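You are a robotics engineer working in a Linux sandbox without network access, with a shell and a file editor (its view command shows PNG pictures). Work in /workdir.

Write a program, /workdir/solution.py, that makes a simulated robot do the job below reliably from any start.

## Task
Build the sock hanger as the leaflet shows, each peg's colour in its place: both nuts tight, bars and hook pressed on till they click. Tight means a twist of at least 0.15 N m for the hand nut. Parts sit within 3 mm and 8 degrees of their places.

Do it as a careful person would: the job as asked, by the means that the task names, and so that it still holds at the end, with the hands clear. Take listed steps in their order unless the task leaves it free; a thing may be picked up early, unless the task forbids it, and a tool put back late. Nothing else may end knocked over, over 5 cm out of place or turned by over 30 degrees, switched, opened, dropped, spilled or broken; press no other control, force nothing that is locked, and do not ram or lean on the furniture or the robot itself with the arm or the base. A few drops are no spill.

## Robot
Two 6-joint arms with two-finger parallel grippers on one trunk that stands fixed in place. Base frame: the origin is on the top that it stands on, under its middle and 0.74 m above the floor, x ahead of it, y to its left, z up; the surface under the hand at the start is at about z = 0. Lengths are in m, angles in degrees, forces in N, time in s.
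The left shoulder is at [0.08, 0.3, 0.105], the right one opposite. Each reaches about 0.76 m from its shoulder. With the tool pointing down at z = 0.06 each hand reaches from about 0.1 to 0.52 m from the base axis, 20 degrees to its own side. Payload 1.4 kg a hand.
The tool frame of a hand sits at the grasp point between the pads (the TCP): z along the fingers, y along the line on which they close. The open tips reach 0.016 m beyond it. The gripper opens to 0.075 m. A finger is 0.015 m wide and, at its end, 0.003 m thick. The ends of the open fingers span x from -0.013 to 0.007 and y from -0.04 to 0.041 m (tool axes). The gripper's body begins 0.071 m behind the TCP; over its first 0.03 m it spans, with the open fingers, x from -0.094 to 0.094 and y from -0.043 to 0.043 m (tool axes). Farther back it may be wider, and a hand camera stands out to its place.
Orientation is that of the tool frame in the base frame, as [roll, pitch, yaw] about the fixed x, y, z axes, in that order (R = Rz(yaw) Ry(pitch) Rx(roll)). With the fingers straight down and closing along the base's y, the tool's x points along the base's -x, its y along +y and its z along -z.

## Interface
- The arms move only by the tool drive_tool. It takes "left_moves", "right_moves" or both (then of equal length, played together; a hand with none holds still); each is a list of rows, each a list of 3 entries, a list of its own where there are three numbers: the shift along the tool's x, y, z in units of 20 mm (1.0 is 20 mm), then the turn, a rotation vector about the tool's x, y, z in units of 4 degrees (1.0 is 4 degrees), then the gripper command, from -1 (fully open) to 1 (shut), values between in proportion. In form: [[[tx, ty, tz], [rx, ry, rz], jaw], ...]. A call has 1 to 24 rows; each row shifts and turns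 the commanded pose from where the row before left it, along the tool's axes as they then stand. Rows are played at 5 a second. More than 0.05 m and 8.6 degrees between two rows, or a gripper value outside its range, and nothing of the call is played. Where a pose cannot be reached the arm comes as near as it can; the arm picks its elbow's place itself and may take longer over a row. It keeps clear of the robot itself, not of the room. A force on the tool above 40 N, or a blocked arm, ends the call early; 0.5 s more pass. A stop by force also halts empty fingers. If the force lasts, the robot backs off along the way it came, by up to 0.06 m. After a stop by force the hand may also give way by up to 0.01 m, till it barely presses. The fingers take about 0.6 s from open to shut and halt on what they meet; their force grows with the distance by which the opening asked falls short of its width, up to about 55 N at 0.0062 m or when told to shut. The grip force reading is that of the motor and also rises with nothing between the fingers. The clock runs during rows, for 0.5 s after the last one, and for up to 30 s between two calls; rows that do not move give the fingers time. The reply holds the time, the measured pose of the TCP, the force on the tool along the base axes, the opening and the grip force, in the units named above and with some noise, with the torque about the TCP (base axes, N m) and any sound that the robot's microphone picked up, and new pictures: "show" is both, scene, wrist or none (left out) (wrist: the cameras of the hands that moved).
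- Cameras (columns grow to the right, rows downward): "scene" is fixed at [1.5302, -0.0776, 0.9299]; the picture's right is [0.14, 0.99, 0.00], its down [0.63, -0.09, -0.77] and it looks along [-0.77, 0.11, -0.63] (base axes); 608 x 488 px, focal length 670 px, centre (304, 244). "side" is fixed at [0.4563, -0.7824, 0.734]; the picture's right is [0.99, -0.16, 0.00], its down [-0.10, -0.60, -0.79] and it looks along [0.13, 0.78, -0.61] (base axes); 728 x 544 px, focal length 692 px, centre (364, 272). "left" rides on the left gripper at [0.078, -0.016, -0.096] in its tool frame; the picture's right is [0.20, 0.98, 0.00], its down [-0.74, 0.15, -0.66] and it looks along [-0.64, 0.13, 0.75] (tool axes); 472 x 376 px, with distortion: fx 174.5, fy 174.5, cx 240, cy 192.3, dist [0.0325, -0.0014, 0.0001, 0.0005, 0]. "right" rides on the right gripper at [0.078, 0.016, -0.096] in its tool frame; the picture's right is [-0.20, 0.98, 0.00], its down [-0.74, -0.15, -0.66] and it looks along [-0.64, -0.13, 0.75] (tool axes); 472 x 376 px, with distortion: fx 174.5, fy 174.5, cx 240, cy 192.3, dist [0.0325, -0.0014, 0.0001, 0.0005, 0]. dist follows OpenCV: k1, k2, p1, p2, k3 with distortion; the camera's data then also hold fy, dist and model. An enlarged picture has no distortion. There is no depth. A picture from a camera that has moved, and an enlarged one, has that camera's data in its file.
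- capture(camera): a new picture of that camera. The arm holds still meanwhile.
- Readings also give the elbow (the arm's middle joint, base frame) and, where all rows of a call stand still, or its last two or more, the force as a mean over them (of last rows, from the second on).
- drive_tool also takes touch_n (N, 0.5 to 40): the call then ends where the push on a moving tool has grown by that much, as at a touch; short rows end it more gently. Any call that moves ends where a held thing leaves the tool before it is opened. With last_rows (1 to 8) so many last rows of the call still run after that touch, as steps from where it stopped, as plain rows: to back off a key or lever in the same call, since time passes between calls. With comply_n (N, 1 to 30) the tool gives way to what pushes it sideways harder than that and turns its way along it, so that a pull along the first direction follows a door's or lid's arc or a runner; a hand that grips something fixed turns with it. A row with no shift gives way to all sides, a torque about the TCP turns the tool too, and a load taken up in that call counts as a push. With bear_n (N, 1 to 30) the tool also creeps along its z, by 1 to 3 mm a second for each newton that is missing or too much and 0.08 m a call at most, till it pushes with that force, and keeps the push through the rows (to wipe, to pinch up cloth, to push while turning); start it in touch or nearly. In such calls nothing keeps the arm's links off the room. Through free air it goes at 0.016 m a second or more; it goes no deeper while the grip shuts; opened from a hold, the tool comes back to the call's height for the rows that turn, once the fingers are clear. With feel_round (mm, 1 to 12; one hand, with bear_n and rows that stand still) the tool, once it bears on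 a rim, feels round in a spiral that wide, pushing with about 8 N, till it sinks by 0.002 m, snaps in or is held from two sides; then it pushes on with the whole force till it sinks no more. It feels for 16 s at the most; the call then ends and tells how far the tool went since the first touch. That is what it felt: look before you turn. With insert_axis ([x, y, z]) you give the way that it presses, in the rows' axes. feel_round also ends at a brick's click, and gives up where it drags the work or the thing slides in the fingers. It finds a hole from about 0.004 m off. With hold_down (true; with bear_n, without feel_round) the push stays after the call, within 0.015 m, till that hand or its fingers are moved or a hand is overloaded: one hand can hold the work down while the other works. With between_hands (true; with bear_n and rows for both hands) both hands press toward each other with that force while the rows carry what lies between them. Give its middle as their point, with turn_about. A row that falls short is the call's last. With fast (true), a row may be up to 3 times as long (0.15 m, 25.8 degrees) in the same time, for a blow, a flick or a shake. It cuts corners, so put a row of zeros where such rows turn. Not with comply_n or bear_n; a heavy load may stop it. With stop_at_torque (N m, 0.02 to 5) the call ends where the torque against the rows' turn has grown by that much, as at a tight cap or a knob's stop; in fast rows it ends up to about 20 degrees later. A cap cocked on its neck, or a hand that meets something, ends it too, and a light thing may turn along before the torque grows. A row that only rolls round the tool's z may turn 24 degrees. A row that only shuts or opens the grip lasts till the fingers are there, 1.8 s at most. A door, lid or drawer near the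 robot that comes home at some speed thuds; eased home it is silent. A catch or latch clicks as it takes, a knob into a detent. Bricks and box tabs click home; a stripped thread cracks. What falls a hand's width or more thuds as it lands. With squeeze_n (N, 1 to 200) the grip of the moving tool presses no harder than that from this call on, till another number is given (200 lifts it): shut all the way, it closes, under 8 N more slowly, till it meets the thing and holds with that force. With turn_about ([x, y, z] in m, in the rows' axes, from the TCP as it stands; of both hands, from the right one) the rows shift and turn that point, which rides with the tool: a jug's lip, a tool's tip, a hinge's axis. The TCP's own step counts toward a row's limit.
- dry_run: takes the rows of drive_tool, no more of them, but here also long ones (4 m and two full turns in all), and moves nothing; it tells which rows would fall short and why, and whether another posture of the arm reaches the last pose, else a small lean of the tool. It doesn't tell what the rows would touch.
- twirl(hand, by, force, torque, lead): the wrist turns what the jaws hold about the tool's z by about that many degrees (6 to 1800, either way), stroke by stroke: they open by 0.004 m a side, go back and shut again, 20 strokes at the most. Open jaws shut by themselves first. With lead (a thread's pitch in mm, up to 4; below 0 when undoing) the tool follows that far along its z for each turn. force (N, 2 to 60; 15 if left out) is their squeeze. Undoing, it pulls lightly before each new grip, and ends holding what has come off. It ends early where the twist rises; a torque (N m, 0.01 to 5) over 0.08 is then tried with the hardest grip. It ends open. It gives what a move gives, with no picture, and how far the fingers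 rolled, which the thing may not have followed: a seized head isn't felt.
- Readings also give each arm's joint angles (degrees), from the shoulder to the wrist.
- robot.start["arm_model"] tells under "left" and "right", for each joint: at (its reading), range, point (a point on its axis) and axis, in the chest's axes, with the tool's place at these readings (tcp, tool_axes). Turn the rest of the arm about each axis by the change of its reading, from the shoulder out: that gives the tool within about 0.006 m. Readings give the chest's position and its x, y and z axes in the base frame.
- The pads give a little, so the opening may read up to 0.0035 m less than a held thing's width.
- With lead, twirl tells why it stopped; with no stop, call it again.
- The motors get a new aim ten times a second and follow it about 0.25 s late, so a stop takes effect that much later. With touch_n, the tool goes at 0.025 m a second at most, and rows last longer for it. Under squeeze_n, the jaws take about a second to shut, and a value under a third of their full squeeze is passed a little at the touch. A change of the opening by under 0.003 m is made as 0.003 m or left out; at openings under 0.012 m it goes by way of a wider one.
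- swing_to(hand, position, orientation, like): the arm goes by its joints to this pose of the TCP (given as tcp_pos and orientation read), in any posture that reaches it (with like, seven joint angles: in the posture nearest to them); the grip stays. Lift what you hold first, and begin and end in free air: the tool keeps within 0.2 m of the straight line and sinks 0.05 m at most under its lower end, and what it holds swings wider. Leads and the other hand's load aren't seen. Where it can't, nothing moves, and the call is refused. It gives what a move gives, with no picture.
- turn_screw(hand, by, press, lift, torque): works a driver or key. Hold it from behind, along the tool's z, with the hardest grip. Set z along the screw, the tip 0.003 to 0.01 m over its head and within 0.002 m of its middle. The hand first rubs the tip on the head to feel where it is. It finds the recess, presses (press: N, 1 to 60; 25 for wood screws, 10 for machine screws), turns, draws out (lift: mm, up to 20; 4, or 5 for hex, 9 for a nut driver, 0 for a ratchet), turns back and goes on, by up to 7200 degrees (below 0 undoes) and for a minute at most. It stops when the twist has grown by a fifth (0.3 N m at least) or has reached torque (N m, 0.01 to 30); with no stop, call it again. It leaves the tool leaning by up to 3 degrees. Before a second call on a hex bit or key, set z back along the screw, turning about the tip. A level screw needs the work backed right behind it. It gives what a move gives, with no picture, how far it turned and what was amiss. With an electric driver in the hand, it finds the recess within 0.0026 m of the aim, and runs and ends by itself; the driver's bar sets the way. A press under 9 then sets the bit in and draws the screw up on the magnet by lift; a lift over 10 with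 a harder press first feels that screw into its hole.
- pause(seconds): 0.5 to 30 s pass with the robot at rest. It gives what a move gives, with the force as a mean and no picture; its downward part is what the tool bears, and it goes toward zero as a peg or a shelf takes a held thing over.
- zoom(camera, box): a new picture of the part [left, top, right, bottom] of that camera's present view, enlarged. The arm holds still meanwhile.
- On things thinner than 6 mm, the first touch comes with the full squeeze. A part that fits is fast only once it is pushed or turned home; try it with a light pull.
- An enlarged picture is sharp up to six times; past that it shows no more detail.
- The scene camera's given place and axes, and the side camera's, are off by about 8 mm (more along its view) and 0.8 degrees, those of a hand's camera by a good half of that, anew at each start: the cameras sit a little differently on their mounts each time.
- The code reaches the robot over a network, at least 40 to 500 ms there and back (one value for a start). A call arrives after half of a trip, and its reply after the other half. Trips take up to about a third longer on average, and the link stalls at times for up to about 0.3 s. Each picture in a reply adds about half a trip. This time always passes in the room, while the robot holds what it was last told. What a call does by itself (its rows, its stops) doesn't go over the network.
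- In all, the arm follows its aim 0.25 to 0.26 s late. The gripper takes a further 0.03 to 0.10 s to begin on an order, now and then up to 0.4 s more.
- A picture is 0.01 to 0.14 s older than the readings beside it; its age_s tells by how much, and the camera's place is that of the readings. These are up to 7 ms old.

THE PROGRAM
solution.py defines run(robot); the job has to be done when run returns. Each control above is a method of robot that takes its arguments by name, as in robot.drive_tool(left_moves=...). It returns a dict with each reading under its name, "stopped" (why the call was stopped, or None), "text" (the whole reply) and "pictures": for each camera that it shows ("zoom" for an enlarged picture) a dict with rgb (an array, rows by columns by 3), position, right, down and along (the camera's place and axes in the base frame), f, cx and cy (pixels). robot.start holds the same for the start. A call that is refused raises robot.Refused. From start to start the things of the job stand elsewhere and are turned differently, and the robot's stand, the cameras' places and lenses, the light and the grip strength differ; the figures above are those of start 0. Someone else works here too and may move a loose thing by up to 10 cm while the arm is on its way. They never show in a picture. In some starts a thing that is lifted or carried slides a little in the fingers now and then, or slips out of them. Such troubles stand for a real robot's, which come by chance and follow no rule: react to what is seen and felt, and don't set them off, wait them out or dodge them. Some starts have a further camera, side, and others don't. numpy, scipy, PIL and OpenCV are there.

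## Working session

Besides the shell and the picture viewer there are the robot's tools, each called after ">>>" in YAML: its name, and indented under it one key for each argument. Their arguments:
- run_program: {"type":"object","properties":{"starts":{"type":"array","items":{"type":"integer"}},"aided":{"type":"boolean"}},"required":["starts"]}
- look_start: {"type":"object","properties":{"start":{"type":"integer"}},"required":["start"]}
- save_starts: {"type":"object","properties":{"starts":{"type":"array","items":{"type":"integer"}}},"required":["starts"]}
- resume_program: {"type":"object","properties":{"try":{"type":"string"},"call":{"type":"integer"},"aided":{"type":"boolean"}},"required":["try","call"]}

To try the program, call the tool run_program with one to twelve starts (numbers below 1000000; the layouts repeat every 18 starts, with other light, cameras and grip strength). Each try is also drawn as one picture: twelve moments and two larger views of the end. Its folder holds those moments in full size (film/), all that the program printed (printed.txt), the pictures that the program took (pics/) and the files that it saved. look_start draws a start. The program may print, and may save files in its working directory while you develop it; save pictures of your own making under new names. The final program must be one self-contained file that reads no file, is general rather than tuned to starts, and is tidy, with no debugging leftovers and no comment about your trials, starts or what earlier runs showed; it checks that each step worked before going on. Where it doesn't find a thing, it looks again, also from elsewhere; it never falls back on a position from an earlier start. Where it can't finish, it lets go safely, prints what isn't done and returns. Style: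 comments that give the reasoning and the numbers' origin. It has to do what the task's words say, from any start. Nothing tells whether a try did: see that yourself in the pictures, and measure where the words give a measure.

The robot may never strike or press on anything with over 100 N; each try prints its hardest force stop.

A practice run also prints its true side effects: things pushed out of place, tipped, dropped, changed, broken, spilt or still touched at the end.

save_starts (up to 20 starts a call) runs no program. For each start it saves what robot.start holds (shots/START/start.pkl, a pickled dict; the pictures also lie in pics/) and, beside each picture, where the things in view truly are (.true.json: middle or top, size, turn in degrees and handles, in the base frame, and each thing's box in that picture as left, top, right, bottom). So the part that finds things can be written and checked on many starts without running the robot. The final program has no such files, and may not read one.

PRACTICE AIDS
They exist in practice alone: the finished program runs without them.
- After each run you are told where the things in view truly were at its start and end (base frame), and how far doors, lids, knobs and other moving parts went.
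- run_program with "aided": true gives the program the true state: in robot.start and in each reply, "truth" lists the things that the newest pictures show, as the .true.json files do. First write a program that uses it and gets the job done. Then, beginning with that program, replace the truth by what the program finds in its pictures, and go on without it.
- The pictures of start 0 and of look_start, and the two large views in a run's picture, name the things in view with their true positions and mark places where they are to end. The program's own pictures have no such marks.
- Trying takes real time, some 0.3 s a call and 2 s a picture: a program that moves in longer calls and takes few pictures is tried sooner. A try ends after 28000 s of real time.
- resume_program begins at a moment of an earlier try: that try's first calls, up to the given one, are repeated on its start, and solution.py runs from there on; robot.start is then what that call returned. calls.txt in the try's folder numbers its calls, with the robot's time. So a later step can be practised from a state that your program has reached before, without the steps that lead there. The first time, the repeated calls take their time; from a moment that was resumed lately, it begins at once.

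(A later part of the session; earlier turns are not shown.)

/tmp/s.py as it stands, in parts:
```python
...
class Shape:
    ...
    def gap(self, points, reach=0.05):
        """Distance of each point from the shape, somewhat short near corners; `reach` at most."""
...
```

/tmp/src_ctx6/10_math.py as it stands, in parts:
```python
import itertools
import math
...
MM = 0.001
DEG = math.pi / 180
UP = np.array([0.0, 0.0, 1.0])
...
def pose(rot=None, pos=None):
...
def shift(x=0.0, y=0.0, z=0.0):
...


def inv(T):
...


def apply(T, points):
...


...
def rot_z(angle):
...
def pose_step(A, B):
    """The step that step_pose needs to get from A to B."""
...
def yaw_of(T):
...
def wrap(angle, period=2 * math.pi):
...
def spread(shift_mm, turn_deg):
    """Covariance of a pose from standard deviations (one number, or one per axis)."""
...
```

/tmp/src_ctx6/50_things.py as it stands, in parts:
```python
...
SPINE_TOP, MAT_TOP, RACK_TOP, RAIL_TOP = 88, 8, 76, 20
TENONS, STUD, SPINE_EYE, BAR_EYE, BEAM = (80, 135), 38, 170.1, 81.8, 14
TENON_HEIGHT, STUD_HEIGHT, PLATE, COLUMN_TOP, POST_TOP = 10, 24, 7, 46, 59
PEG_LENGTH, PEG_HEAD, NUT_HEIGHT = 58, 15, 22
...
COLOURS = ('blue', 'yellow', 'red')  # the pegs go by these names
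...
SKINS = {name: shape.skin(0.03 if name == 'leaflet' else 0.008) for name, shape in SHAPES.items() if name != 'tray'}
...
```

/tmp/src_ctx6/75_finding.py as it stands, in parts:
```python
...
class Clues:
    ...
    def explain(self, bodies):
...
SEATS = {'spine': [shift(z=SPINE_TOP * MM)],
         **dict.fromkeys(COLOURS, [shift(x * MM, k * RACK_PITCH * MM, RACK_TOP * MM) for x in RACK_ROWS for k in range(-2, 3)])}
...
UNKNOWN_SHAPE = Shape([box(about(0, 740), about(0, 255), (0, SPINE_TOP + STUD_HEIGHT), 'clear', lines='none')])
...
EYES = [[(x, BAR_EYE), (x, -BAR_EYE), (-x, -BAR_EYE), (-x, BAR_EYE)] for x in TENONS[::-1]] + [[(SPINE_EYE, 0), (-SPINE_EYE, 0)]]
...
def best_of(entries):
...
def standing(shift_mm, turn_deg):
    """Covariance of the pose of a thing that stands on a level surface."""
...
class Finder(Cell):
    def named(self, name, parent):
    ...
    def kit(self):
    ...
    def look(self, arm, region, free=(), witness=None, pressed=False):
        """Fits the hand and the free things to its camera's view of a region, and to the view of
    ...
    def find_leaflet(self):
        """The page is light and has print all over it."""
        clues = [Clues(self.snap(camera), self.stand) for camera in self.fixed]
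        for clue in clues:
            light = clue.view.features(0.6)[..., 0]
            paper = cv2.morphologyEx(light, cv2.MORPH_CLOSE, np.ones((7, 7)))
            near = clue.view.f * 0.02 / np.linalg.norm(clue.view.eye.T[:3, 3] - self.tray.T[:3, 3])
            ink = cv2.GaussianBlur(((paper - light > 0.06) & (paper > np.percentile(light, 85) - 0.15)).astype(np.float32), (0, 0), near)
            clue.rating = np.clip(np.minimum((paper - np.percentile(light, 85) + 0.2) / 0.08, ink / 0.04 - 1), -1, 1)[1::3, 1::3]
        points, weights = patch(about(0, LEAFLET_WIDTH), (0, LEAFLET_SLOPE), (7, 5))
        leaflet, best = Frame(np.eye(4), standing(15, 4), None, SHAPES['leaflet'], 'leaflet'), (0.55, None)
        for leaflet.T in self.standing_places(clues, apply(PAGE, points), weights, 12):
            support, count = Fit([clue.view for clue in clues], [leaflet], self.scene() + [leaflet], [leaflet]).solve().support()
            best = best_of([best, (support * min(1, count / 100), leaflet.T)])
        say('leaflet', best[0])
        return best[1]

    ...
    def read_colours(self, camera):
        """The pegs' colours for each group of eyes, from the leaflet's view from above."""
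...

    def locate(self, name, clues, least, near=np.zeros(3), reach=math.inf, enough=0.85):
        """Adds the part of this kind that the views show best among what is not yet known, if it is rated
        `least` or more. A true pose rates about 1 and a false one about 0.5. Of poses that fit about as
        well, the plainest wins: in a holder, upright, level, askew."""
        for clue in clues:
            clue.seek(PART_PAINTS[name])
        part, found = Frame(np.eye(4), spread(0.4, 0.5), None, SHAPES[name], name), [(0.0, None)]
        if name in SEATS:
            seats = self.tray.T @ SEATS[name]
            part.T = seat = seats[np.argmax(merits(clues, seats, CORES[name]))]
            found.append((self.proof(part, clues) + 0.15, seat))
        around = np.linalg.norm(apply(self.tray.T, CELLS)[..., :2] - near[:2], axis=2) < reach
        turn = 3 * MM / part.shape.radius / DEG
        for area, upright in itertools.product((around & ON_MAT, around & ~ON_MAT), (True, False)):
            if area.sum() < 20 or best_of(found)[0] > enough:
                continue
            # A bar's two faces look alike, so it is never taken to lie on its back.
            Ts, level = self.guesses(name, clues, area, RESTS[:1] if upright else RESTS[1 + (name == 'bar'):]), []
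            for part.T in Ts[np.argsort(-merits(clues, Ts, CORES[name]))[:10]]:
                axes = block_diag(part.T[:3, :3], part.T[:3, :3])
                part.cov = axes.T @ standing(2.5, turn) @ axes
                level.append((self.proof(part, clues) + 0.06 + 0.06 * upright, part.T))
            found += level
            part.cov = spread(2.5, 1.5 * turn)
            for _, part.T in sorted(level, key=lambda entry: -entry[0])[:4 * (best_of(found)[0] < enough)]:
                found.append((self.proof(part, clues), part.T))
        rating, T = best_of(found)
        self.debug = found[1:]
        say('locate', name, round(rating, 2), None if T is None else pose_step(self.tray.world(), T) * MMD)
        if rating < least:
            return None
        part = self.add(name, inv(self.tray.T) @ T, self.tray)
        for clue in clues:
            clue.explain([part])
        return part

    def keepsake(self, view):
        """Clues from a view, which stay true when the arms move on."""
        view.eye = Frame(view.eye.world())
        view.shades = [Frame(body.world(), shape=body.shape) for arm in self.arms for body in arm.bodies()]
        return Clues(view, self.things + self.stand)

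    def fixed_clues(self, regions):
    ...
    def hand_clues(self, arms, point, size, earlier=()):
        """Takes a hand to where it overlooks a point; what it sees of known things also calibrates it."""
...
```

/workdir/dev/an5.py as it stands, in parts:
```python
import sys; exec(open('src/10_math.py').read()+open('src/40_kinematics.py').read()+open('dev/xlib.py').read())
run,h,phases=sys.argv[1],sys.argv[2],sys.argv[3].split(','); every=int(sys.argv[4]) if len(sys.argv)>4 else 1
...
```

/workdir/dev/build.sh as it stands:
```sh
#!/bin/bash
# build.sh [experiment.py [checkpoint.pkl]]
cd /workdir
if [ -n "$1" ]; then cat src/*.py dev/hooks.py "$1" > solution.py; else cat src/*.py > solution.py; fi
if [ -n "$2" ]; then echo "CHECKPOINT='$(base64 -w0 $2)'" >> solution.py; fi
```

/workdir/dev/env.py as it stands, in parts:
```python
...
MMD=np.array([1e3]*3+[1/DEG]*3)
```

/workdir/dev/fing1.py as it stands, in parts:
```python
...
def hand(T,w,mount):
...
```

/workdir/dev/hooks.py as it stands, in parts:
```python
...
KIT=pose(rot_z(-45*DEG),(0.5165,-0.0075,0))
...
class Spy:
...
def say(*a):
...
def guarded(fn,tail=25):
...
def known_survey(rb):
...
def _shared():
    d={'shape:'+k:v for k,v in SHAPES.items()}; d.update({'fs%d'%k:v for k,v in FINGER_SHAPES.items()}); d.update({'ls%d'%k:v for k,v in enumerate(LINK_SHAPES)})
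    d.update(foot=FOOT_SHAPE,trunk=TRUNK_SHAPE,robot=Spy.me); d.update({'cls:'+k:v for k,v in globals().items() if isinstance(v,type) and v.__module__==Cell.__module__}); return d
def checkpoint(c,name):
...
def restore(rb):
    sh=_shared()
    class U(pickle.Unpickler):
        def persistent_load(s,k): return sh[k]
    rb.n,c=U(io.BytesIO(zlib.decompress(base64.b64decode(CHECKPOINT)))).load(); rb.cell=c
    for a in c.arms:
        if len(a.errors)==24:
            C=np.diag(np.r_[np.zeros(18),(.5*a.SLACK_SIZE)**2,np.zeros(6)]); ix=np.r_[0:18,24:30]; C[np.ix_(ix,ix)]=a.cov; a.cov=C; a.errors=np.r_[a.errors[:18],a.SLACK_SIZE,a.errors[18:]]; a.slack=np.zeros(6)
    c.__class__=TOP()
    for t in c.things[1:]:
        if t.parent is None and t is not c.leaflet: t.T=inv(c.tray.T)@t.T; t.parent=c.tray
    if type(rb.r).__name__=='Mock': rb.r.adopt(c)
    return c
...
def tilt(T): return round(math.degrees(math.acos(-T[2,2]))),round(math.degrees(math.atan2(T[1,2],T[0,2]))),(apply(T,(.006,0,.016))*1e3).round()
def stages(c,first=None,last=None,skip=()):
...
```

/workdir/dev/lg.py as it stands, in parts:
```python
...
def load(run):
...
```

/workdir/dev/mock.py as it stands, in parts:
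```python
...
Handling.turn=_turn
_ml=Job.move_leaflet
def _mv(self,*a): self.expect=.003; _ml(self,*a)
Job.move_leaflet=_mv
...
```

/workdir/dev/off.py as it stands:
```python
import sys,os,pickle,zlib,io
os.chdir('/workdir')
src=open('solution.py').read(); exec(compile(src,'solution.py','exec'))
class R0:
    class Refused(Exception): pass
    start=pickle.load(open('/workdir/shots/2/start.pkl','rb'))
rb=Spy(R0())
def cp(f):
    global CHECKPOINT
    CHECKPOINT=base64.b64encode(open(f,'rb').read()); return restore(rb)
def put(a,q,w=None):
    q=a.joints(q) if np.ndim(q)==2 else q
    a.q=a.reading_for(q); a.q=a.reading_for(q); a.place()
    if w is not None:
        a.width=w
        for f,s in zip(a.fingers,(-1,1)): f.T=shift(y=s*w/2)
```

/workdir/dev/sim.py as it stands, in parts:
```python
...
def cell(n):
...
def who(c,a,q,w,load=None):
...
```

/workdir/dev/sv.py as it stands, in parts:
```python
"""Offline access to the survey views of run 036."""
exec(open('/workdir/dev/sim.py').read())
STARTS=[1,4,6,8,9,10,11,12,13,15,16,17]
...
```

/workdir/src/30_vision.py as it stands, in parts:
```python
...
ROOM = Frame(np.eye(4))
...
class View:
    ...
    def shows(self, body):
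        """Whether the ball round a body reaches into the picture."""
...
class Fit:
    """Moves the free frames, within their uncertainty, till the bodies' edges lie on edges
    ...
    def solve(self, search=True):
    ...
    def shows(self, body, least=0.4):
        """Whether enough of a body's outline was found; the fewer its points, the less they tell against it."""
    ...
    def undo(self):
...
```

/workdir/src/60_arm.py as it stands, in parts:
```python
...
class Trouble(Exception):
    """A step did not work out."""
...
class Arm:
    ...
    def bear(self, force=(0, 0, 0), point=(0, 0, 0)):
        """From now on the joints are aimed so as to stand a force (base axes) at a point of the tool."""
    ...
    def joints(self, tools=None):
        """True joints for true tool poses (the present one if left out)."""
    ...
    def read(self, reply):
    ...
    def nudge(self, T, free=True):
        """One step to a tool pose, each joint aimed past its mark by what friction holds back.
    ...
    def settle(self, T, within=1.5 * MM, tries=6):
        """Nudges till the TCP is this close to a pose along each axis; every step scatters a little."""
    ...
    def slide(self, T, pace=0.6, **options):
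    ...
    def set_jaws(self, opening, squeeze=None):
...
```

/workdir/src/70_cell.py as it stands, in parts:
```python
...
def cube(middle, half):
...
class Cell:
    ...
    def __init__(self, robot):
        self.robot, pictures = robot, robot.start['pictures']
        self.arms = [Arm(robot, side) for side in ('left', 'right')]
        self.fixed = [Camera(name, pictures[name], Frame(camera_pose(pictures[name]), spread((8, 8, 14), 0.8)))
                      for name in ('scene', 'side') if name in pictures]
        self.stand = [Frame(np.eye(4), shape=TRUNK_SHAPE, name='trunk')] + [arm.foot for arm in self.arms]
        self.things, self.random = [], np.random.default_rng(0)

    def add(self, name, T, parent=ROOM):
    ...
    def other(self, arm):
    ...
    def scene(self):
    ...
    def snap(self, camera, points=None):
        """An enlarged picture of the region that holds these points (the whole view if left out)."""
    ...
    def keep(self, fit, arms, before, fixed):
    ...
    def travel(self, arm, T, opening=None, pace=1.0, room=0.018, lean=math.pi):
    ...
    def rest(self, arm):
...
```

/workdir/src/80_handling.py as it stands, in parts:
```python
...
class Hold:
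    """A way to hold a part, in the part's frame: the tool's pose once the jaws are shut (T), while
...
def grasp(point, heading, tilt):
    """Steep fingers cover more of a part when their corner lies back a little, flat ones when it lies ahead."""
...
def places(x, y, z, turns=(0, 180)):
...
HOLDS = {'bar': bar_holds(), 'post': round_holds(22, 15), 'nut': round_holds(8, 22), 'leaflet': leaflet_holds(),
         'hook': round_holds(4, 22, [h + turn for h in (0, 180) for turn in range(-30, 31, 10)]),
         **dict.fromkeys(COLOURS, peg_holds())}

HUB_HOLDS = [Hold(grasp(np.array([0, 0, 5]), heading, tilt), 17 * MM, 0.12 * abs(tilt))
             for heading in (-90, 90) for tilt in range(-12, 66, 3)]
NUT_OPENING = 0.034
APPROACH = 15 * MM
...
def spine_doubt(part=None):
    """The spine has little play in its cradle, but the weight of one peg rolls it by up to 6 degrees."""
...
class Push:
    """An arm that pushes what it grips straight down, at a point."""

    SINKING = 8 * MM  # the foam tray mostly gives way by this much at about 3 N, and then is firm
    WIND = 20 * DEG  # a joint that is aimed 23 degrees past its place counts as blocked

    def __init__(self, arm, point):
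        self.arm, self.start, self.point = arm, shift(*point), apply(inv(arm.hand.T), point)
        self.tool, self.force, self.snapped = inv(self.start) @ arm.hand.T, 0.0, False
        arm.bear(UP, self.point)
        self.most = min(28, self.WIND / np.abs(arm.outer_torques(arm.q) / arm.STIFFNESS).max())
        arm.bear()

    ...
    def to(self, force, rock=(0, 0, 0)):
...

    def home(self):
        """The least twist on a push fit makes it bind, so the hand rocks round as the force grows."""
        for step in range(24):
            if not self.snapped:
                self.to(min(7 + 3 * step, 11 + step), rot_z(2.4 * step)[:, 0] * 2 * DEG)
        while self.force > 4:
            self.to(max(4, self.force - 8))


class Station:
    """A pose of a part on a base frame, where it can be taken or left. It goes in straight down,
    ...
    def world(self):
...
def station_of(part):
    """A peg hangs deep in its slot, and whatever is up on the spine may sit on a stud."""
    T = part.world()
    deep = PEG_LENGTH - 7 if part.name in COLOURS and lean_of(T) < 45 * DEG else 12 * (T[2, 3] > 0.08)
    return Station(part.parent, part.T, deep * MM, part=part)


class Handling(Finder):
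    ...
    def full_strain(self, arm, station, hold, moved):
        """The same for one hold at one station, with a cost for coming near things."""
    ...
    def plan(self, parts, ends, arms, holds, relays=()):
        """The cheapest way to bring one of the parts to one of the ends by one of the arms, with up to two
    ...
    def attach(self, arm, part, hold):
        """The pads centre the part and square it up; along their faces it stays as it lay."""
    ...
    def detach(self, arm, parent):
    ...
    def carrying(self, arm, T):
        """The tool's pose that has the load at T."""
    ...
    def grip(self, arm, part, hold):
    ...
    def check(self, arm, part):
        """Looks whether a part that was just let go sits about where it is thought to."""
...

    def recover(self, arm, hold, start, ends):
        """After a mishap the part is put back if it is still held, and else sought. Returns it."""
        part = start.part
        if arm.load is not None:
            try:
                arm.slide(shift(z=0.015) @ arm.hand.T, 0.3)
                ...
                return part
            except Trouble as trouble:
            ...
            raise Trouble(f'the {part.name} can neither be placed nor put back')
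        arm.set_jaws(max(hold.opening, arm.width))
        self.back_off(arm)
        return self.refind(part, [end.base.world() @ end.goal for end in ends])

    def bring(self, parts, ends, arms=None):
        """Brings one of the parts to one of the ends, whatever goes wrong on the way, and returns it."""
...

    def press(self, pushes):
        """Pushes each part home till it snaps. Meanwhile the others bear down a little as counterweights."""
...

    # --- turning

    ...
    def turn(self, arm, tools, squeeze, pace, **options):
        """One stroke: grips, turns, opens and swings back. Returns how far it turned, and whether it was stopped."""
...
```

```bash
cd /workdir; python3 - <<'E'
p='src/75_finding.py'; s=open(p).read()
a=s.index("    def locate("); b=s.index("        for clue in clues:\n            clue.seek")
s=s[:a]+'''    def likeliest(self, name, clues, near=np.zeros(3), reach=math.inf, enough=0.85, seats=()):
        """The rating and pose of the part of this kind that the views show best among what is not yet known.
        A true pose rates about 1 and a false one about 0.5. Of poses that fit about as well, the plainest
        wins: in a seat, upright, level, askew."""
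'''+s[b:]
s=s.replace("""        if name in SEATS:
            seats = self.tray.T @ SEATS[name]
            part.T""","""        seats = np.array(list(seats) + [self.tray.T @ seat for seat in SEATS.get(name, ())])
        if len(seats):
            part.T""")
a=s.index("        rating, T = best_of(found)"); b=s.index("    def keepsake(")
s=s[:a]+'''        self.debug = found[1:]
        say('locate', name, round(best_of(found)[0], 2), None if len(found) == 1 else pose_step(self.tray.world(), best_of(found)[1]) * MMD)
        return best_of(found)

    def locate(self, name, clues, least, **limits):
        rating, T = self.likeliest(name, clues, **limits)
        if rating < least:
            return None
        part = self.add(name, inv(self.tray.T) @ T, self.tray)
        for clue in clues:
            clue.explain([part])
        return part

'''+s[b:]
s+='''
    def refind(self, part, seats):
        """Seeks a part that has slipped or been moved, in ever wider circles round where it last was."""
        self.things.remove(part)
        clues, last = [], part.world()[:3, 3] * (1, 1, 0) + 0.05 * UP
        for least, size in ((0.85, 0.14), (0.75, 0.14), (0.7, 0.25), (0.62, 0.45)):
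            limits = dict(near=last, reach=1.4 * size, enough=1.1, seats=seats)
            clues += self.fixed_clues([cube(last, (size, size, 0.05))])
            rating, T = self.likeliest(part.name, clues, **limits)
            spot = (apply(T, part.shape.middle), part.shape.radius + 0.04) if rating > 0.65 else (last, size)
            clues += self.hand_clues(self.arms, *spot, clues)
            found = self.locate(part.name, clues, least, **limits)
            if found:
                return found
        raise Trouble(f'the {part.name} is not to be found')
'''
open(p,'w').write(s)

p='src/80_handling.py'; s=open(p).read()
s=s.replace('''    """An arm that pushes what it grips straight down, at a point."""''','''    """An arm that pushes what it grips straight down, at a point, and turns it back if it sits askew."""''')
s=s.replace("def __init__(self, arm, point):","def __init__(self, arm, point, askew):").replace("= inv(self.start) @ arm.hand.T, 0.0, False","= pose(rot_z(-askew)) @ inv(self.start) @ arm.hand.T, 0.0, False")
s=s.replace("""        arm.set_jaws(max(hold.opening, arm.width))
        self.back_off(arm)
""","""        self.back_off(arm, hold.opening)
""")
s=s.replace("    def recover(",'''    def back_off(self, arm, opening):
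        arm.bear()
        arm.set_jaws(max(opening, arm.width))
        with contextlib.suppress(Trouble):
            arm.slide(shift(z=0.022) @ arm.hand.T @ shift(z=-0.008))

    def recover(''')
a=s.index("    def press(self, pushes):"); b=s.index("    # --- turning")
s=s[:a]+'''    def press(self, team):
        """Each arm of a team pushes its part home till it snaps; meanwhile the other one bears down
        a little as a counterweight. Returns the parts that snapped."""
        pushes, holds = {}, {}
        for arm in self.arms:
            if arm not in team:
                self.rest(arm)
        for arm, part in team.items():
            way = self.plan([part], [Station(part.parent, part.T)], [arm], PRESS_HOLDS[part.name])
            if len(way) == 1:
                raise Trouble(f'the {arm.side} arm can\\'t get at the {part.name} to press it')
            holds[arm] = way[3]
        try:
            for arm, part in team.items():
                self.grip(arm, part, holds[arm])
                pushes[part] = Push(arm, apply(part.world(), 0.005 * UP), wrap(yaw_of(part.T), math.pi))
            for force in (1.5, 4):
                for push in pushes.values():
                    push.to(force)
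            for part, push in pushes.items():
                push.home(part in self.fast)
            for force in (1.5, 0):
                for push in pushes.values():
                    push.to(force)
        finally:
            self.fast |= {part for part, push in pushes.items() if push.snapped}
            for arm in team:
                arm.bear()
                arm.set_jaws(holds[arm].opening)
            for arm in team:
                self.back_off(arm, holds[arm].opening)

'''+s[b:]
s=s.replace("a little as a counterweight. Returns the parts that snapped.","a little as a counterweight.")
s=s.replace("def home(self):","def home(self, fast):").replace("            if not self.snapped:\n","            if not self.snapped and not fast:\n")
s=s.replace("""HUB_HOLDS = [Hold(grasp(np.array([0, 0, 5]), heading, tilt), 17 * MM, 0.12 * abs(tilt))
             for heading in (-90, 90) for tilt in range(-12, 66, 3)]
""","""PRESS_HOLDS = {'bar': [Hold(grasp(np.array([0, 0, 5]), heading, tilt), 17 * MM, 0.12 * abs(tilt))
                       for heading in (-90, 90) for tilt in range(-12, 66, 3)], 'hook': HOLDS['hook']}
""")
s=s.replace("PRESS_HOLDS[part.name])\n","PRESS_HOLDS[part.name])\n")
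open(p,'w').write(s)
p='src/10_math.py'; s=open(p).read()
s=s.replace("import itertools","import contextlib\nimport itertools")
open(p,'w').write(s)
p='src/70_cell.py'; s=open(p).read()
s=s.replace("self.things, self.random = [], np.random.default_rng(0)","self.things, self.fast, self.random = [], set(), np.random.default_rng(0)")
open(p,'w').write(s)
E
cat > src/85_job.py <<'E'


# ---------------------------------------------------------------- the job

def stations(base, goals, entry=0, drops=(0,)):
    """Ends for a part. Letting it go higher up (mm), to slide down the rest, is a last resort."""
    return [Station(base, goal, entry * MM, drop * MM, drop / 7) for goal in goals for drop in drops]


ANY_TURN = range(0, 360, 20)


class Job(Handling):
    def refit_tray(self):
        """The tray slides a little under side loads."""
        self.tray.cov = spread((4, 4, 0.01), (0.01, 0.01, 1))
        region = apply(self.tray.T, cube((0, 0, 0.06), (0.3, 0.12, 0.06)))
        before = self.tray.T
        Fit([self.snap(camera, region) for camera in self.fixed], self.kit(), self.scene(), [self.tray]).solve()
        say('tray', pose_step(before, self.tray.T) * MMD)

    # --- the leaflet

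    def see_leaflet(self, arm, doubt):
        leaflet = self.leaflet
        leaflet.cov = doubt
        region = cube(apply(leaflet.world(), leaflet.shape.middle), (0.23, 0.23, 0.16))
        views = [self.snap(camera, region) for camera in self.fixed]
        if arm.load is None:
            fit = self.fit(views + [self.snap(arm.camera, region)], [leaflet], self.things)
        else:
            fit = Fit(views, [leaflet], self.scene(), [leaflet]).solve()
        say('leaflet', pose_step(KIT, leaflet.world()) * MMD)
        if not fit.shows(leaflet, 0.55):
            fit.undo()
            return False
        if arm.load is None:
            fit.keep()
        return True

    def carry_leaflet(self, arm, hold, goal):
        leaflet = self.leaflet
        self.travel(arm, leaflet.T @ hold.hover, hold.opening)
        if not self.see_leaflet(arm, standing(5, 1)):
            raise Trouble('the leaflet is not where it was')
        start = leaflet.T
        arm.slide(start @ hold.reach)
        arm.settle(start @ hold.reach, tries=2)
        arm.set_jaws(0, 200)
        self.attach(arm, leaflet, hold)
        arm.bear(-2.75 * UP, apply(leaflet.T, (0, -0.085, 0.08)))  # its weight, at its centre of mass
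        arm.slide(self.carrying(arm, shift(z=0.03) @ start), 0.3, free=False)
        self.see_leaflet(arm, spread(8, 3)) or self.see_leaflet(arm, spread(20, 8))
        self.travel(arm, shift(z=0.06) @ goal @ hold.T, pace=0.6, room=0.025, lean=18 * DEG)
        self.see_leaflet(arm, spread(8, 3)) or self.see_leaflet(arm, spread(20, 8))
        arm.slide(self.carrying(arm, shift(z=0.02) @ goal), 0.3)
        arm.slide(self.carrying(arm, shift(z=-0.002) @ goal), 0.2, free=False)
        arm.bear()
        arm.nudge(self.carrying(arm, goal), free=False)
        self.detach(arm, ROOM)
        arm.set_jaws(hold.opening)
        leaflet.T = goal.copy()
        arm.slide(goal @ hold.hover)
        if not self.see_leaflet(arm, standing(6, 2)):
            raise Trouble('the leaflet is not where it was left')
        return start

    def move_leaflet(self, goals):
        """Returns where the leaflet stood."""
        arm, ends, first = self.arms[0], stations(ROOM, goals), self.leaflet.T
        self.rest(self.other(arm))
        for attempt in range(4):
            way = self.plan([self.leaflet], ends, [arm], HOLDS['leaflet'])
            if len(way) == 1:
                break
            try:
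                self.carry_leaflet(arm, way[3], way[4].goal)
            except Trouble as trouble:
                print(trouble)
                say('TROUBLE', trouble)
                self.put_down(arm)
                self.things.remove(self.leaflet)
                T = self.find_leaflet()
                self.leaflet = self.add('leaflet', self.leaflet.T if T is None else T)
            miss = pose_step(way[4].goal, self.leaflet.T)
            if np.linalg.norm(miss[:2]) < 0.02 and abs(miss[5]) < 6 * DEG:
                return first
        raise Trouble('the leaflet could not be moved')

    def put_down(self, arm):
        """Lowers whatever the hand holds till it touches, and lets go."""
        if arm.load is not None:
            lowest = apply(arm.load.world(), SKINS[arm.load.name])[:, 2].min()
            with contextlib.suppress(Trouble):
                arm.slide(shift(z=-lowest) @ arm.hand.T, 0.3, free=False, touch_n=6)
        if arm.load is not None:
            self.detach(arm, ROOM)
        self.back_off(arm, 0.04)

    # --- the steps

    def read_leaflet(self):
        for camera in self.fixed:
            self.colours = self.read_colours(camera)
            if self.colours:
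                return
        raise Trouble('the leaflet can\'t be read')

    def park_leaflet(self):
        """The leaflet stands between the right arm and the tray, so it waits beside the left arm."""
        self.leaflet_home = self.move_leaflet([pose(rot_z(a * DEG), (x, y, 0)) @ shift(y=0.085) for a, x, y in ((11, 0.152, 0.568), (15, 0.15, 0.575))])

    def return_leaflet(self):
        self.move_leaflet([self.leaflet_home])

    def set_out_nuts(self):
        """Once the bars are on, an arm gets at a nut only in the gap between the inner bars, on its own side."""
        nuts = self.named('nut', self.tray)
        for x, y in ((20, 100), (0, -100)):
            nut = min(nuts, key=lambda nut: np.hypot(*(nut.T[:2, 3] / MM - (x, y))))
            nuts.remove(nut)
            if np.hypot(*(nut.T[:2, 3] / MM - (x, y))) > 15:
                self.bring([nut], stations(self.tray, places(x, y, MAT_TOP, ANY_TURN)))

    def put_bars(self):
        clues = []
        for x in (-0.02, 0.2):
            clues += self.hand_clues(self.arms[1:], apply(self.tray.T, (x, 0, 0.05)), 0.13, clues)
        self.bars = [self.bring(self.named('bar', self.tray), stations(self.spine, places(x, 0, 0), TENON_HEIGHT, [3]))
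                     for x in (-TENONS[1], -TENONS[0], TENONS[0], TENONS[1])]

    def press_home(self, team):
        for attempt in range(3):
            try:
                self.press(team)
                self.refit_tray()
                for arm, part in team.items():
                    part.T[2, 3] = (COLUMN_TOP * MM if part.name == 'hook' else 0) if part in self.fast else part.T[2, 3]
                    part.T[:3, :3] = rot_z(round(yaw_of(part.T) / math.pi) * math.pi)
                    self.check(arm, part)
            except Trouble as trouble:
                print(trouble)
                say('TROUBLE', trouble)
            if self.fast.issuperset(team.values()):
                return
        raise Trouble('no click was heard')

    def press_bars(self):
        """The spine would tip in its cradle if an outer bar were pressed alone."""
        left, right = self.arms
        for team in ({right: self.bars[3], left: self.bars[0]}, {right: self.bars[2]}, {right: self.bars[1]}):
            self.press_home(team)

    def put_post(self):
        self.bring(self.named('post', self.tray), stations(self.spine, places(0, 0, 0), STUD_HEIGHT, [1]))

    def put_nut(self, side):
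        def stud():
            return shift(*apply(self.spine.world(), (side * STUD * MM, 0, 0)))

        stroke, arm = max(((self.stroke(arm, stud()[:3, 3]), arm) for arm in self.arms), key=lambda pair: len(pair[0]))
        if len(stroke) < 8:
            raise Trouble('neither arm can turn the nut')
        ends = stations(self.spine, places(side * STUD, 0, PLATE, ANY_TURN), STUD_HEIGHT - PLATE, [10])
        nut = self.bring(self.named('nut', self.tray), ends)
        to_go, stops, squeeze = (nut.T[2, 3] / MM - PLATE - 0.3) * 2 * math.pi, '', 40  # the pitch is 1 mm
        self.rest(self.other(arm))
        self.travel(arm, shift(z=0.025) @ stud() @ stroke[0], NUT_OPENING)
        for count in range(int(10 * 360 / (3 * len(stroke)))):
            if count % 5 == 0 or stops:
                nut.cov, self.spine.cov = spread((0.3, 0.3, 1), 0.3), spine_doubt()
                self.look(arm, cube(nut.world()[:3, 3], 0.06), [nut, self.spine]).keep()
                say('nut', nut.T[:3, 3] * 1e3, round(to_go / DEG))
            if to_go > 0:
                turned, _ = self.turn(arm, stud() @ stroke, 15, 1.25)
            else:
                turned, stopped = self.turn(arm, stud() @ stroke, squeeze, 0.8, stop_at_torque=0.3)
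                stops += 'x' if stopped else '-'
                squeeze += 5 * (to_go < -200 * DEG and not stopped)
                if stops.endswith('xx') or stops.count('x') == 3:
                    self.fast.add(nut)
                    break
            to_go -= turned
            nut.T[2, 3] = max(PLATE * MM, nut.T[2, 3] - turned / (2 * math.pi) * MM)
        arm.slide(shift(z=0.025) @ stud() @ stroke[0])
        self.refit_tray()
        if nut not in self.fast:
            raise Trouble('the nut did not get tight')

    def put_pegs(self, group):
        for x, y in EYES[group]:
            base, goals = self.spine, places(x, 0, 0)
            if y:
                base = min(self.bars, key=lambda bar: abs(bar.T[0, 3] - x * MM))
                goals = places(0, y * np.sign(base.T[0, 0]), BEAM)
            self.bring(self.named(self.colours[group], self.tray), stations(base, goals, PEG_LENGTH, (4, 11, 18, 25)))

    def put_hook(self):
        ends = stations(self.spine, places(0, 0, COLUMN_TOP, [0]), POST_TOP - COLUMN_TOP, [5])
        self.press_home({self.arms[0]: self.bring(self.named('hook', self.tray), ends)})

    def finish(self):
        for arm in self.arms:
            self.rest(arm)

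    def steps(self):
        return [('ready', self.survey), ('read', self.read_leaflet), ('parked', self.park_leaflet), ('staged', self.set_out_nuts), ('loose', self.put_bars),
                ('bars', self.press_bars), ('post', self.put_post), ('nut1', lambda: self.put_nut(1)), ('nut2', lambda: self.put_nut(-1)),
                ('blue', lambda: self.put_pegs(0)), ('yellow', lambda: self.put_pegs(1)),
                ('red', lambda: self.put_pegs(2)), ('back', self.return_leaflet),
                ('hook', self.put_hook), ('end', self.finish)]
E
python3 - <<'E'
import re
p='/workdir/dev/hooks.py'; s=open(p).read()
s=s.replace("robot=Spy.me)","robot=Spy.me,room=ROOM,unknown=UNKNOWN_SHAPE)")
s=s.replace("        if t.parent is None and t is not c.leaflet: t.T=inv(c.tray.T)@t.T; t.parent=c.tray\n","        if t.parent is None: t.parent=ROOM\n    c.tray.parent=ROOM; c.arms[1].kin.low[0]=-48*DEG\n    if not hasattr(c,'fast'): c.fast=set(); c.colours=COLOURS\n    for a in c.arms: a.held=getattr(a,'held',0)\n")
open(p,'w').write(s)
E
cat > dev/e25.py <<'E'
def main(rb):
    c=known_survey(rb); c.colours=COLOURS
    left,right=c.arms
    left.slide(shift(z=0.04) @ left.hand.T); right.slide(shift(0, -0.01, 0.03) @ right.hand.T); c.rest(right)
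    stages(c,'parked')
run=guarded(main,0)
E
dev/build.sh dev/e25.py; sed -i 's/_ml=Job.move_leaflet/_ml=Job.move_leaflet/; s/def _mv(self,\*a): self.expect=.003; _ml(self,\*a)/def _mv(self,*a): self.expect=.003; return _ml(self,*a)/' dev/mock.py; time python3 dev/mock.py 1; grep -E "plan|cpu [0-9]|TROUBLE" /tmp/trace.txt | cut -c1-250
```

```text
out of the left arm's reach
[514 561s]   over [-0.02 -0.    6.85] aside [0. 0.] roll 0.0
[517 562s]   peck [-0.02 -0.   -6.06] seen [-0.02 -0.   -6.06] [-0.    0.01  0.  ] base [0. 0. 0. 0. 0. 0.]
[518 565s]   down [ 0.   -0.    4.65  0.   -0.1   0.  ] [ 0.6 -0.4  0.1]
[522 567s] red [0. 0. 0. 0. 0. 0.] spine [0. 0. 0. 0. 0. 0.]
[522 567s] checkpoint red
[522 567s] cpu 3
[522 567s] plan leaflet 3.4 40 [('left', [-745.0, 195.0, 0.0], (71, 71)), ('left', [-111.0, -196.0, 0.0], (71, 24))]
[527 574s] leaflet [-744.66  195.24    0.      0.      0.     60.  ]
[532 579s] leaflet [-765.28  217.6    61.82    5.59    1.65   59.43]
[532 579s] TROUBLE out of the left arm's reach
[537 583s] leaflet 1.0
[537 583s] Traceback (most recent call last):
  File "solution.py", line 2306, in run
    try: fn(rb)
         ~~^^^^
  File "solution.py", line 2387, in main
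    stages(c,'parked')
    ~~~~~~^^^^^^^^^^^^
  File "solution.py", line 2382, in stages
    if n not in skip: t=time.process_time(); f(); checkpoint(c,n); say('cpu',round(time.process_time()-t))
                                             ~^^
  File "solution.py", line 2158, in return_leaflet
    self.move_leaflet([self.leaflet_home])
    ~~~~~~~~~~~~~~~~~^^^^^^^^^^^^^^^^^^^^^
  File "/workdir/dev/mock.py", line 58, in _mv
    def _mv(self,*a): self.expect=.003; return _ml(self,*a)
                                               ~~~^^^^^^^^^
  File "solution.py", line 2132, in move_leaflet
    raise Trouble('the leaflet could not be moved')
Trouble: the leaflet could not be moved

mock ok: calls 537 pictures 227 time 584 cpu 34.7
[5 8s] plan leaflet 3.4 40 [('left', [-111.0, -196.0, 0.0], (71, 24)), ('left', [-745.0, 195.0, 0.0], (71, 71))]
[15 20s] route cpu 3.5
[28 43s] cpu 5
[28 43s] plan nut 1.3 193 [('left', [-30.0, 100.0, 8.0], (41, 10)), ('left', [0.0, -100.0, 8.0], (41, 10))]
[45 63s] cpu 1
[52 76s] plan bar 2.6 28 [('right', [223.0, 0.0, 20.0], (53, 90)), ('right', [-135.0, 0.0, 91.0], (53, 90))]
[72 92s] plan bar 3.0 38 [('right', [264.0, 0.0, 20.0], (56, 90)), ('right', [-80.0, 0.0, 91.0], (56, 90))]
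[92 110s] plan bar 3.7 82 [('right', [305.0, 0.0, 20.0], (56, 90)), ('right', [80.0, 0.0, 91.0], (56, 90))]
[112 128s] plan bar 5.4 92 [('right', [346.0, 0.0, 20.0], (56, 90)), ('right', [135.0, -0.0, 91.0], (56, 90))]
[132 145s] cpu 6
[132 145s] plan bar 8.4 16 [('right', [135.0, -0.0, 88.0], (48, 90)), ('right', [135.0, -0.0, 88.0], (48, 90))]
[132 145s] plan bar 5.5 32 [('left', [-135.0, 0.0, 88.0], (6, 90)), ('left', [-135.0, 0.0, 88.0], (6, 90))]
[171 187s] plan bar 7.7 16 [('right', [80.0, 0.0, 88.0], (42, 90)), ('right', [80.0, 0.0, 88.0], (42, 90))]
[191 202s] plan bar 6.7 14 [('right', [-80.0, 0.0, 88.0], (33, 90)), ('right', [-80.0, 0.0, 88.0], (33, 90))]
[211 219s] cpu 3
[211 219s] plan post 1.6 96 [('left', [-335.0, 55.0, 8.0], (50, 60)), ('left', [0.0, 0.0, 89.0], (50, -30))]
[234 246s] cpu 1
[234 246s] plan nut 2.9 364 [('right', [-0.0, -100.0, 8.0], (47, 70)), ('right', [38.0, 0.0, 105.0], (47, 90))]
[270 290s] cpu 3
[270 290s] plan nut 3.1 168 [('left', [30.0, 100.0, 8.0], (50, -10)), ('left', [-38.0, 0.0, 105.0], (50, 10))]
[308 349s] cpu 3
[308 349s] plan blue 7.2 150 [('right', [-228.0, -92.0, 76.0], (71, 90)), ('right', [135.0, 82.0, 106.0], (71, 90))]
[330 375s] plan blue 3.2 128 [('right', [-272.0, 0.0, 76.0], (47, 90)), ('right', [135.0, -82.0, 106.0], (47, 90))]
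[351 397s] plan blue 3.2 251 [('right', [-228.0, 46.0, 76.0], (50, 90)), ('right', [-135.0, -82.0, 106.0], (50, 90))]
[372 416s] plan blue 3.7 266 [('left', [-228.0, 92.0, 76.0], (44, 90)), ('left', [-135.0, 82.0, 106.0], (44, 90))]
[394 440s] cpu 7
[394 440s] plan yellow 4.9 179 [('right', [-272.0, -92.0, 76.0], (71, 90)), ('right', [80.0, 82.0, 106.0], (71, 90))]
[416 465s] plan yellow 2.9 168 [('right', [-228.0, -46.0, 76.0], (41, 90)), ('right', [80.0, -82.0, 106.0], (41, 90))]
[437 485s] plan yellow 3.0 249 [('right', [-228.0, 0.0, 76.0], (41, 90)), ('right', [-80.0, -82.0, 106.0], (41, 90))]
[458 504s] plan yellow 5.2 230 [('right', [-272.0, 46.0, 76.0], (50, 90)), ('right', [-80.0, 82.0, 106.0], (50, 90))]
[479 524s] cpu 8
[479 524s] plan red 3.5 64 [('right', [-272.0, -46.0, 76.0], (59, 90)), ('right', [170.0, 0.0, 92.0], (59, 90))]
[500 544s] plan red 4.1 308 [('left', [-272.0, 92.0, 76.0], (44, 90)), ('left', [-170.0, 0.0, 92.0], (44, 90))]
[522 567s] cpu 3
[522 567s] plan leaflet 3.4 40 [('left', [-745.0, 195.0, 0.0], (71, 71)), ('left', [-111.0, -196.0, 0.0], (71, 24))]
[532 579s] TROUBLE out of the left arm's reach
real	0m35.601s
user	0m43.859s
sys	0m0.365s
```

```bash
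cd /workdir; python3 - <<'E'
p='src/85_job.py'; s=open(p).read()
s=s.replace("stations(ROOM, goals), self.leaflet.T","stations(ROOM, goals, 45), self.leaflet.T")
open(p,'w').write(s)
p='src/80_handling.py'; s=open(p).read()
s=s.replace("else 12 * (T[2, 3] > 0.08)","else 15 * (T[2, 3] > 0.08 or part.name == 'leaflet')")
open(p,'w').write(s)
E
cat > dev/e26.py <<'E'
def main(rb):
    c=restore(rb); stages(c,'back')
run=guarded(main,0)
E
dev/build.sh dev/e26.py /tmp/cp_red.pkl;  time python3 dev/mock.py 1 | tail -3; grep -E "plan|cpu [0-9]|TROUBLE" /tmp/trace.txt | cut -c1-350
```

```text
Trouble: the leaflet could not be moved

mock ok: calls 0 pictures 0 time 0 cpu 0.1
real	0m0.891s
user	0m1.228s
sys	0m0.083s
```

```bash
cd /workdir; cat > /tmp/q.py <<'E'
exec(open('/workdir/dev/off.py').read())
c=cp('/tmp/cp_red.pkl'); a=c.arms[0]
print(pose_step(KIT,c.leaflet.T)*MMD, pose_step(KIT,c.leaflet_home)*MMD)
S=station_of(c.leaflet); E=stations(ROOM,[c.leaflet_home],45)[0]
for h in HOLDS['leaflet'][::4]:
    print(tilt(h.T), round(c.full_strain(a,S,h,[c.leaflet]),1), round(c.full_strain(a,E,h,[c.leaflet]),1), [ (a.joints(shift(z=z)@c.leaflet_home@h.T)/DEG).round() for z in (0,.06)])
E
python3 /tmp/q.py
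```

```text
[-744.66  195.24    0.      0.      0.     60.  ] [-110.86 -195.84    0.      0.     -0.     12.6 ]
(61, 19, array([ -30., -139.,  241.])) 0.7 inf [array([-90.,  nan,  nan,  nan, -58., -29.]), array([-90.,  nan,  nan,  nan, -58., -29.])]
(61, 19, array([  10., -139.,  241.])) 0.3 inf [array([-86.,  nan,  nan,  nan, -57., -22.]), array([-86.,  nan,  nan,  nan, -57., -22.])]
(61, 19, array([  50., -139.,  241.])) 0.3 inf [array([-83.,  nan,  nan,  nan, -55., -17.]), array([-83.,  nan,  nan,  nan, -55., -17.])]
(64, 17, array([   1., -139.,  242.])) 0.3 inf [array([-88.,  nan,  nan,  nan, -58., -20.]), array([-88.,  nan,  nan,  nan, -58., -20.])]
(64, 17, array([  41., -139.,  242.])) 0.3 inf [array([-84.,  nan,  nan,  nan, -56., -14.]), array([-84.,  nan,  nan,  nan, -56., -14.])]
(66, 15, array([  -9., -139.,  242.])) 0.4 inf [array([-89.,  41.,  37.,  67., -60., -18.]), array([-89.,  nan,  nan,  nan, -60., -18.])]
(66, 15, array([  31., -139.,  242.])) 0.3 inf [array([-85.,  nan,  nan,  nan, -58., -12.]), array([-85.,  nan,  nan,  nan, -58., -12.])]
(69, 13, array([ -18., -140.,  243.])) inf inf [array([-91.,  33.,  52.,  56., -62., -15.]), array([-91.,  nan,  nan,  nan, -62., -15.])]
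(69, 13, array([  22., -140.,  243.])) 0.3 inf [array([-87.,  39.,  44.,  53., -59.,  -9.]), array([-87.,  nan,  nan,  nan, -59.,  -9.])]
(71, 11, array([ -27., -140.,  244.])) inf inf [array([-92.,  28.,  63.,  46., -64., -12.]), array([-92.,  37.,  32.,  67., -64., -12.])]
(71, 11, array([  13., -140.,  244.])) 0.3 inf [array([-88.,  32.,  57.,  42., -60.,  -5.]), array([-88.,  nan,  nan,  nan, -60.,  -5.])]
(71, 11, array([  53., -140.,  244.])) 0.3 inf [array([-84.,  39.,  47.,  41., -57.,  -1.]), array([-84.,  nan,  nan,  nan, -57.,  -1.])]
(74, 10, array([   3., -140.,  244.])) inf inf [array([-89.,  27.,  67.,  32., -62.,  -2.]), array([-89.,  33.,  43.,  50., -62.,  -2.])]
(74, 10, array([  43., -140.,  244.])) inf 1.5 [array([-85.,  33.,  60.,  30., -58.,   3.]), array([-85.,  42.,  29.,  51., -58.,   3.])]
(76, 8, array([  -6., -141.,  245.])) inf inf [array([-90.,  23.,  76.,  22., -63.,   2.]), array([-90.,  27.,  57.,  38., -63.,   2.])]
(76, 8, array([  34., -141.,  245.])) inf 0.9 [array([-86.,  28.,  70.,  20., -59.,   7.]), array([-86.,  33.,  49.,  36., -59.,   7.])]
```

```bash
cd /workdir; cat > /tmp/q.py <<'E'
exec(open('/workdir/dev/sim.py').read())
def say(*a): pass
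def tilt(T): return (0,0)
P=[pose(rot_z(a * DEG), (x, y, 0)) @ shift(y=0.085) for a, x, y in ((11, 0.152, 0.568), (15, 0.15, 0.575))]
for n in range(18):
    c=cell(n); a=c.arms[0]; home=c.leaflet.T.copy()
    w=c.plan([c.leaflet],stations(ROOM,P,45),[a],HOLDS['leaflet'])
    s=f"{n} {(pose_step(KIT,home)*MMD)[[0,1,5]]} {w[0]:.1f}"
    if len(w)>1:
        c.leaflet.T=w[4].goal; w=c.plan([c.leaflet],stations(ROOM,[home],45),[a],HOLDS['leaflet']); s+=f" back {w[0]:.1f} {HOLDS['leaflet'].index(w[3]) if len(w)>1 else None}"
    print(s)
c.leaflet.T=P[0]
for h in HOLDS['leaflet'][4::9]:
    print(c.leaflet.shape.gap(apply(h.T,a.palm_skin)).min(), c.full_strain(a,station_of(c.leaflet),h,[]), who(c,a,a.joints(P[0]@h.hover),h.opening))
E
python3 /tmp/q.py
```

```text
0 [ -55.93 -171.95   -0.62] 2.2 back 2.2 40
1 [-110.84 -195.9    12.61] 3.4 back inf None
2 [ -79.62 -175.83    7.29] 2.4 back 2.4 49
3 [ -63.82 -165.95   -3.53] 2.1 back 2.1 31
4 [ -78.44 -162.54    0.09] 2.1 back 2.1 31
5 [ -74.18 -163.8     2.34] 2.2 back 2.2 40
6 [ -63.46 -172.92    0.  ] 2.2 back 2.2 40
7 [ -66.7  -164.49   -1.7 ] 2.1 back 2.1 31
8 [ -72.5  -174.16    1.18] 2.2 back 2.2 40
9 [ -67.18 -163.95   -8.44] 2.0 back 2.0 22
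10 [ -73.75 -166.27   -4.83] 2.1 back 2.1 31
11 [ -62.06 -163.26   -9.33] 2.0 back 2.0 22
12 [ -53.21 -175.55    0.71] 2.3 back 2.3 40
13 [ -86.73 -163.47   -2.68] 2.1 back 2.1 31
14 [ -87.74 -177.46    6.73] 2.3 back 2.3 49
15 [ -87.01 -170.81    0.8 ] 2.2 back 2.2 40
16 [ -74.11 -182.05    8.78] 2.5 back 2.5 49
17 [ -63.23 -168.88   -4.73] 2.1 back 2.1 31
0.0029075800460862927 0.31514003241728417 {'leaflet20': 16.3}
0.002907580046086292 0.3191792062209074 {'leaflet20': 16.3}
0.002907580046086305 0.32923432278473763 {'leaflet20': 16.3}
0.002907580046086291 0.35328087238060657 {'leaflet20': 16.3}
0.00290758004608629 0.42493733609226103 {'leaflet20': 16.3}
0.002907580046086303 0.8953449679334304 {'leaflet20': 16.3}
-0.00026112903182928804 inf {'leaflet20': 14.8}
```

```bash
cd /workdir; cat > /tmp/q.py <<'E'
exec(open('/workdir/dev/sim.py').read())
def say(*a): pass
def tilt(T): return (0,0)
P=[pose(rot_z(a * DEG), (x, y, 0)) @ shift(y=0.085) for a, x, y in ((11, 0.152, 0.568), (15, 0.15, 0.575))]
c=cell(1); a=c.arms[0]; home=c.leaflet.T.copy(); c.leaflet.T=P[0]
for e in (45,35,25):
  for dx,dy,t in ((0,0,0),(0,0,-5),(-15,0,0),(0,15,0),(0,15,-4)):
    G=home@shift(dx*MM,dy*MM-.09)@pose(rot_z(t*DEG))@shift(y=.09)
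    w=c.plan([c.leaflet],stations(ROOM,[G],e),[a],HOLDS['leaflet']); print(e,dx,dy,t,round(w[0],1),end=' | ')
  print()
E
python3 /tmp/q.py
```

```text
45 0 0 0 inf | 45 0 0 -5 3.2 | 45 -15 0 0 inf | 45 0 15 0 3.2 | 45 0 15 -4 2.6 | 
35 0 0 0 inf | 35 0 0 -5 3.1 | 35 -15 0 0 inf | 35 0 15 0 2.9 | 35 0 15 -4 2.6 | 
25 0 0 0 3.9 | 25 0 0 -5 3.1 | 25 -15 0 0 4.1 | 25 0 15 0 2.9 | 25 0 15 -4 2.6 | 
```

```bash
cd /workdir; python3 - <<'E'
p='src/85_job.py'; s=open(p).read()
s=s.replace("arm, ends, first = self.arms[0], stations(ROOM, goals, 45), self.leaflet.T\n","arm, first = self.arms[0], self.leaflet.T\n        ends = [Station(ROOM, goal, 0.045, cost=2 * rank) for rank, goal in enumerate(goals)]\n")
s=s.replace("""        self.move_leaflet([self.leaflet_home])
""","""        \"\"\"If it stood very askew, at the end of the arm's reach, it is set back a little straighter.\"\"\"
        straighter = pose(rot_z(-0.5 * yaw_of(inv(self.tray.T) @ self.leaflet_home)))
        self.move_leaflet([self.leaflet_home, self.leaflet_home @ shift(y=-0.09) @ straighter @ shift(y=0.09)])
""")
open(p,'w').write(s)
E
dev/build.sh dev/e26.py /tmp/cp_red.pkl;  time python3 dev/mock.py 1 | tail -3; grep -E "plan|cpu [0-9]|TROUBLE" /tmp/trace.txt | cut -c1-350
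```

```text
[586 77s] checkpoint end
[586 77s] cpu 0
mock ok: calls 64 pictures 26 time 77 cpu 10.0
[522 0s] plan leaflet 5.0 79 [('left', [-745.0, 195.0, 0.0], (71, 71)), ('left', [-101.0, -194.0, 0.0], (71, 18))]
[532 12s] route cpu 5.7
[545 35s] cpu 7
[545 35s] plan hook 3.3 86 [('left', [-335.0, -85.0, 8.0], (50, -20)), ('left', [0.0, 0.0, 139.0], (50, -20))]
[565 56s] plan hook 1.8 110 [('left', [0.0, 0.0, 134.0], (53, 10)), ('left', [0.0, 0.0, 134.0], (53, 10))]
[585 73s] cpu 5
[586 77s] cpu 0
real	0m10.804s
user	0m12.606s
sys	0m0.325s
```

```bash
cd /workdir; cat > dev/e27.py <<'E'
def main(rb):
    c=Job(rb); rb.cell=c
    stages(c,None,'read')
    say('tray',pose_step(KIT,c.tray.T)*MMD,c.colours)
run=guarded(main,1)
E
dev/build.sh dev/e27.py; python3 dev/mock.py 1 | tail -12
```

```text
         ~~^^^^
  File "solution.py", line 2388, in main
    stages(c,None,'read')
    ~~~~~~^^^^^^^^^^^^^^^
  File "solution.py", line 2385, in stages
    if n not in skip: t=time.process_time(); f(); checkpoint(c,n); say('cpu',round(time.process_time()-t))
                                             ~^^
  File "solution.py", line 2152, in read_leaflet
    raise Trouble('the leaflet can\'t be read')
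Trouble: the leaflet can't be read

mock ok: calls 33 pictures 20 time 29 cpu 16.6
```

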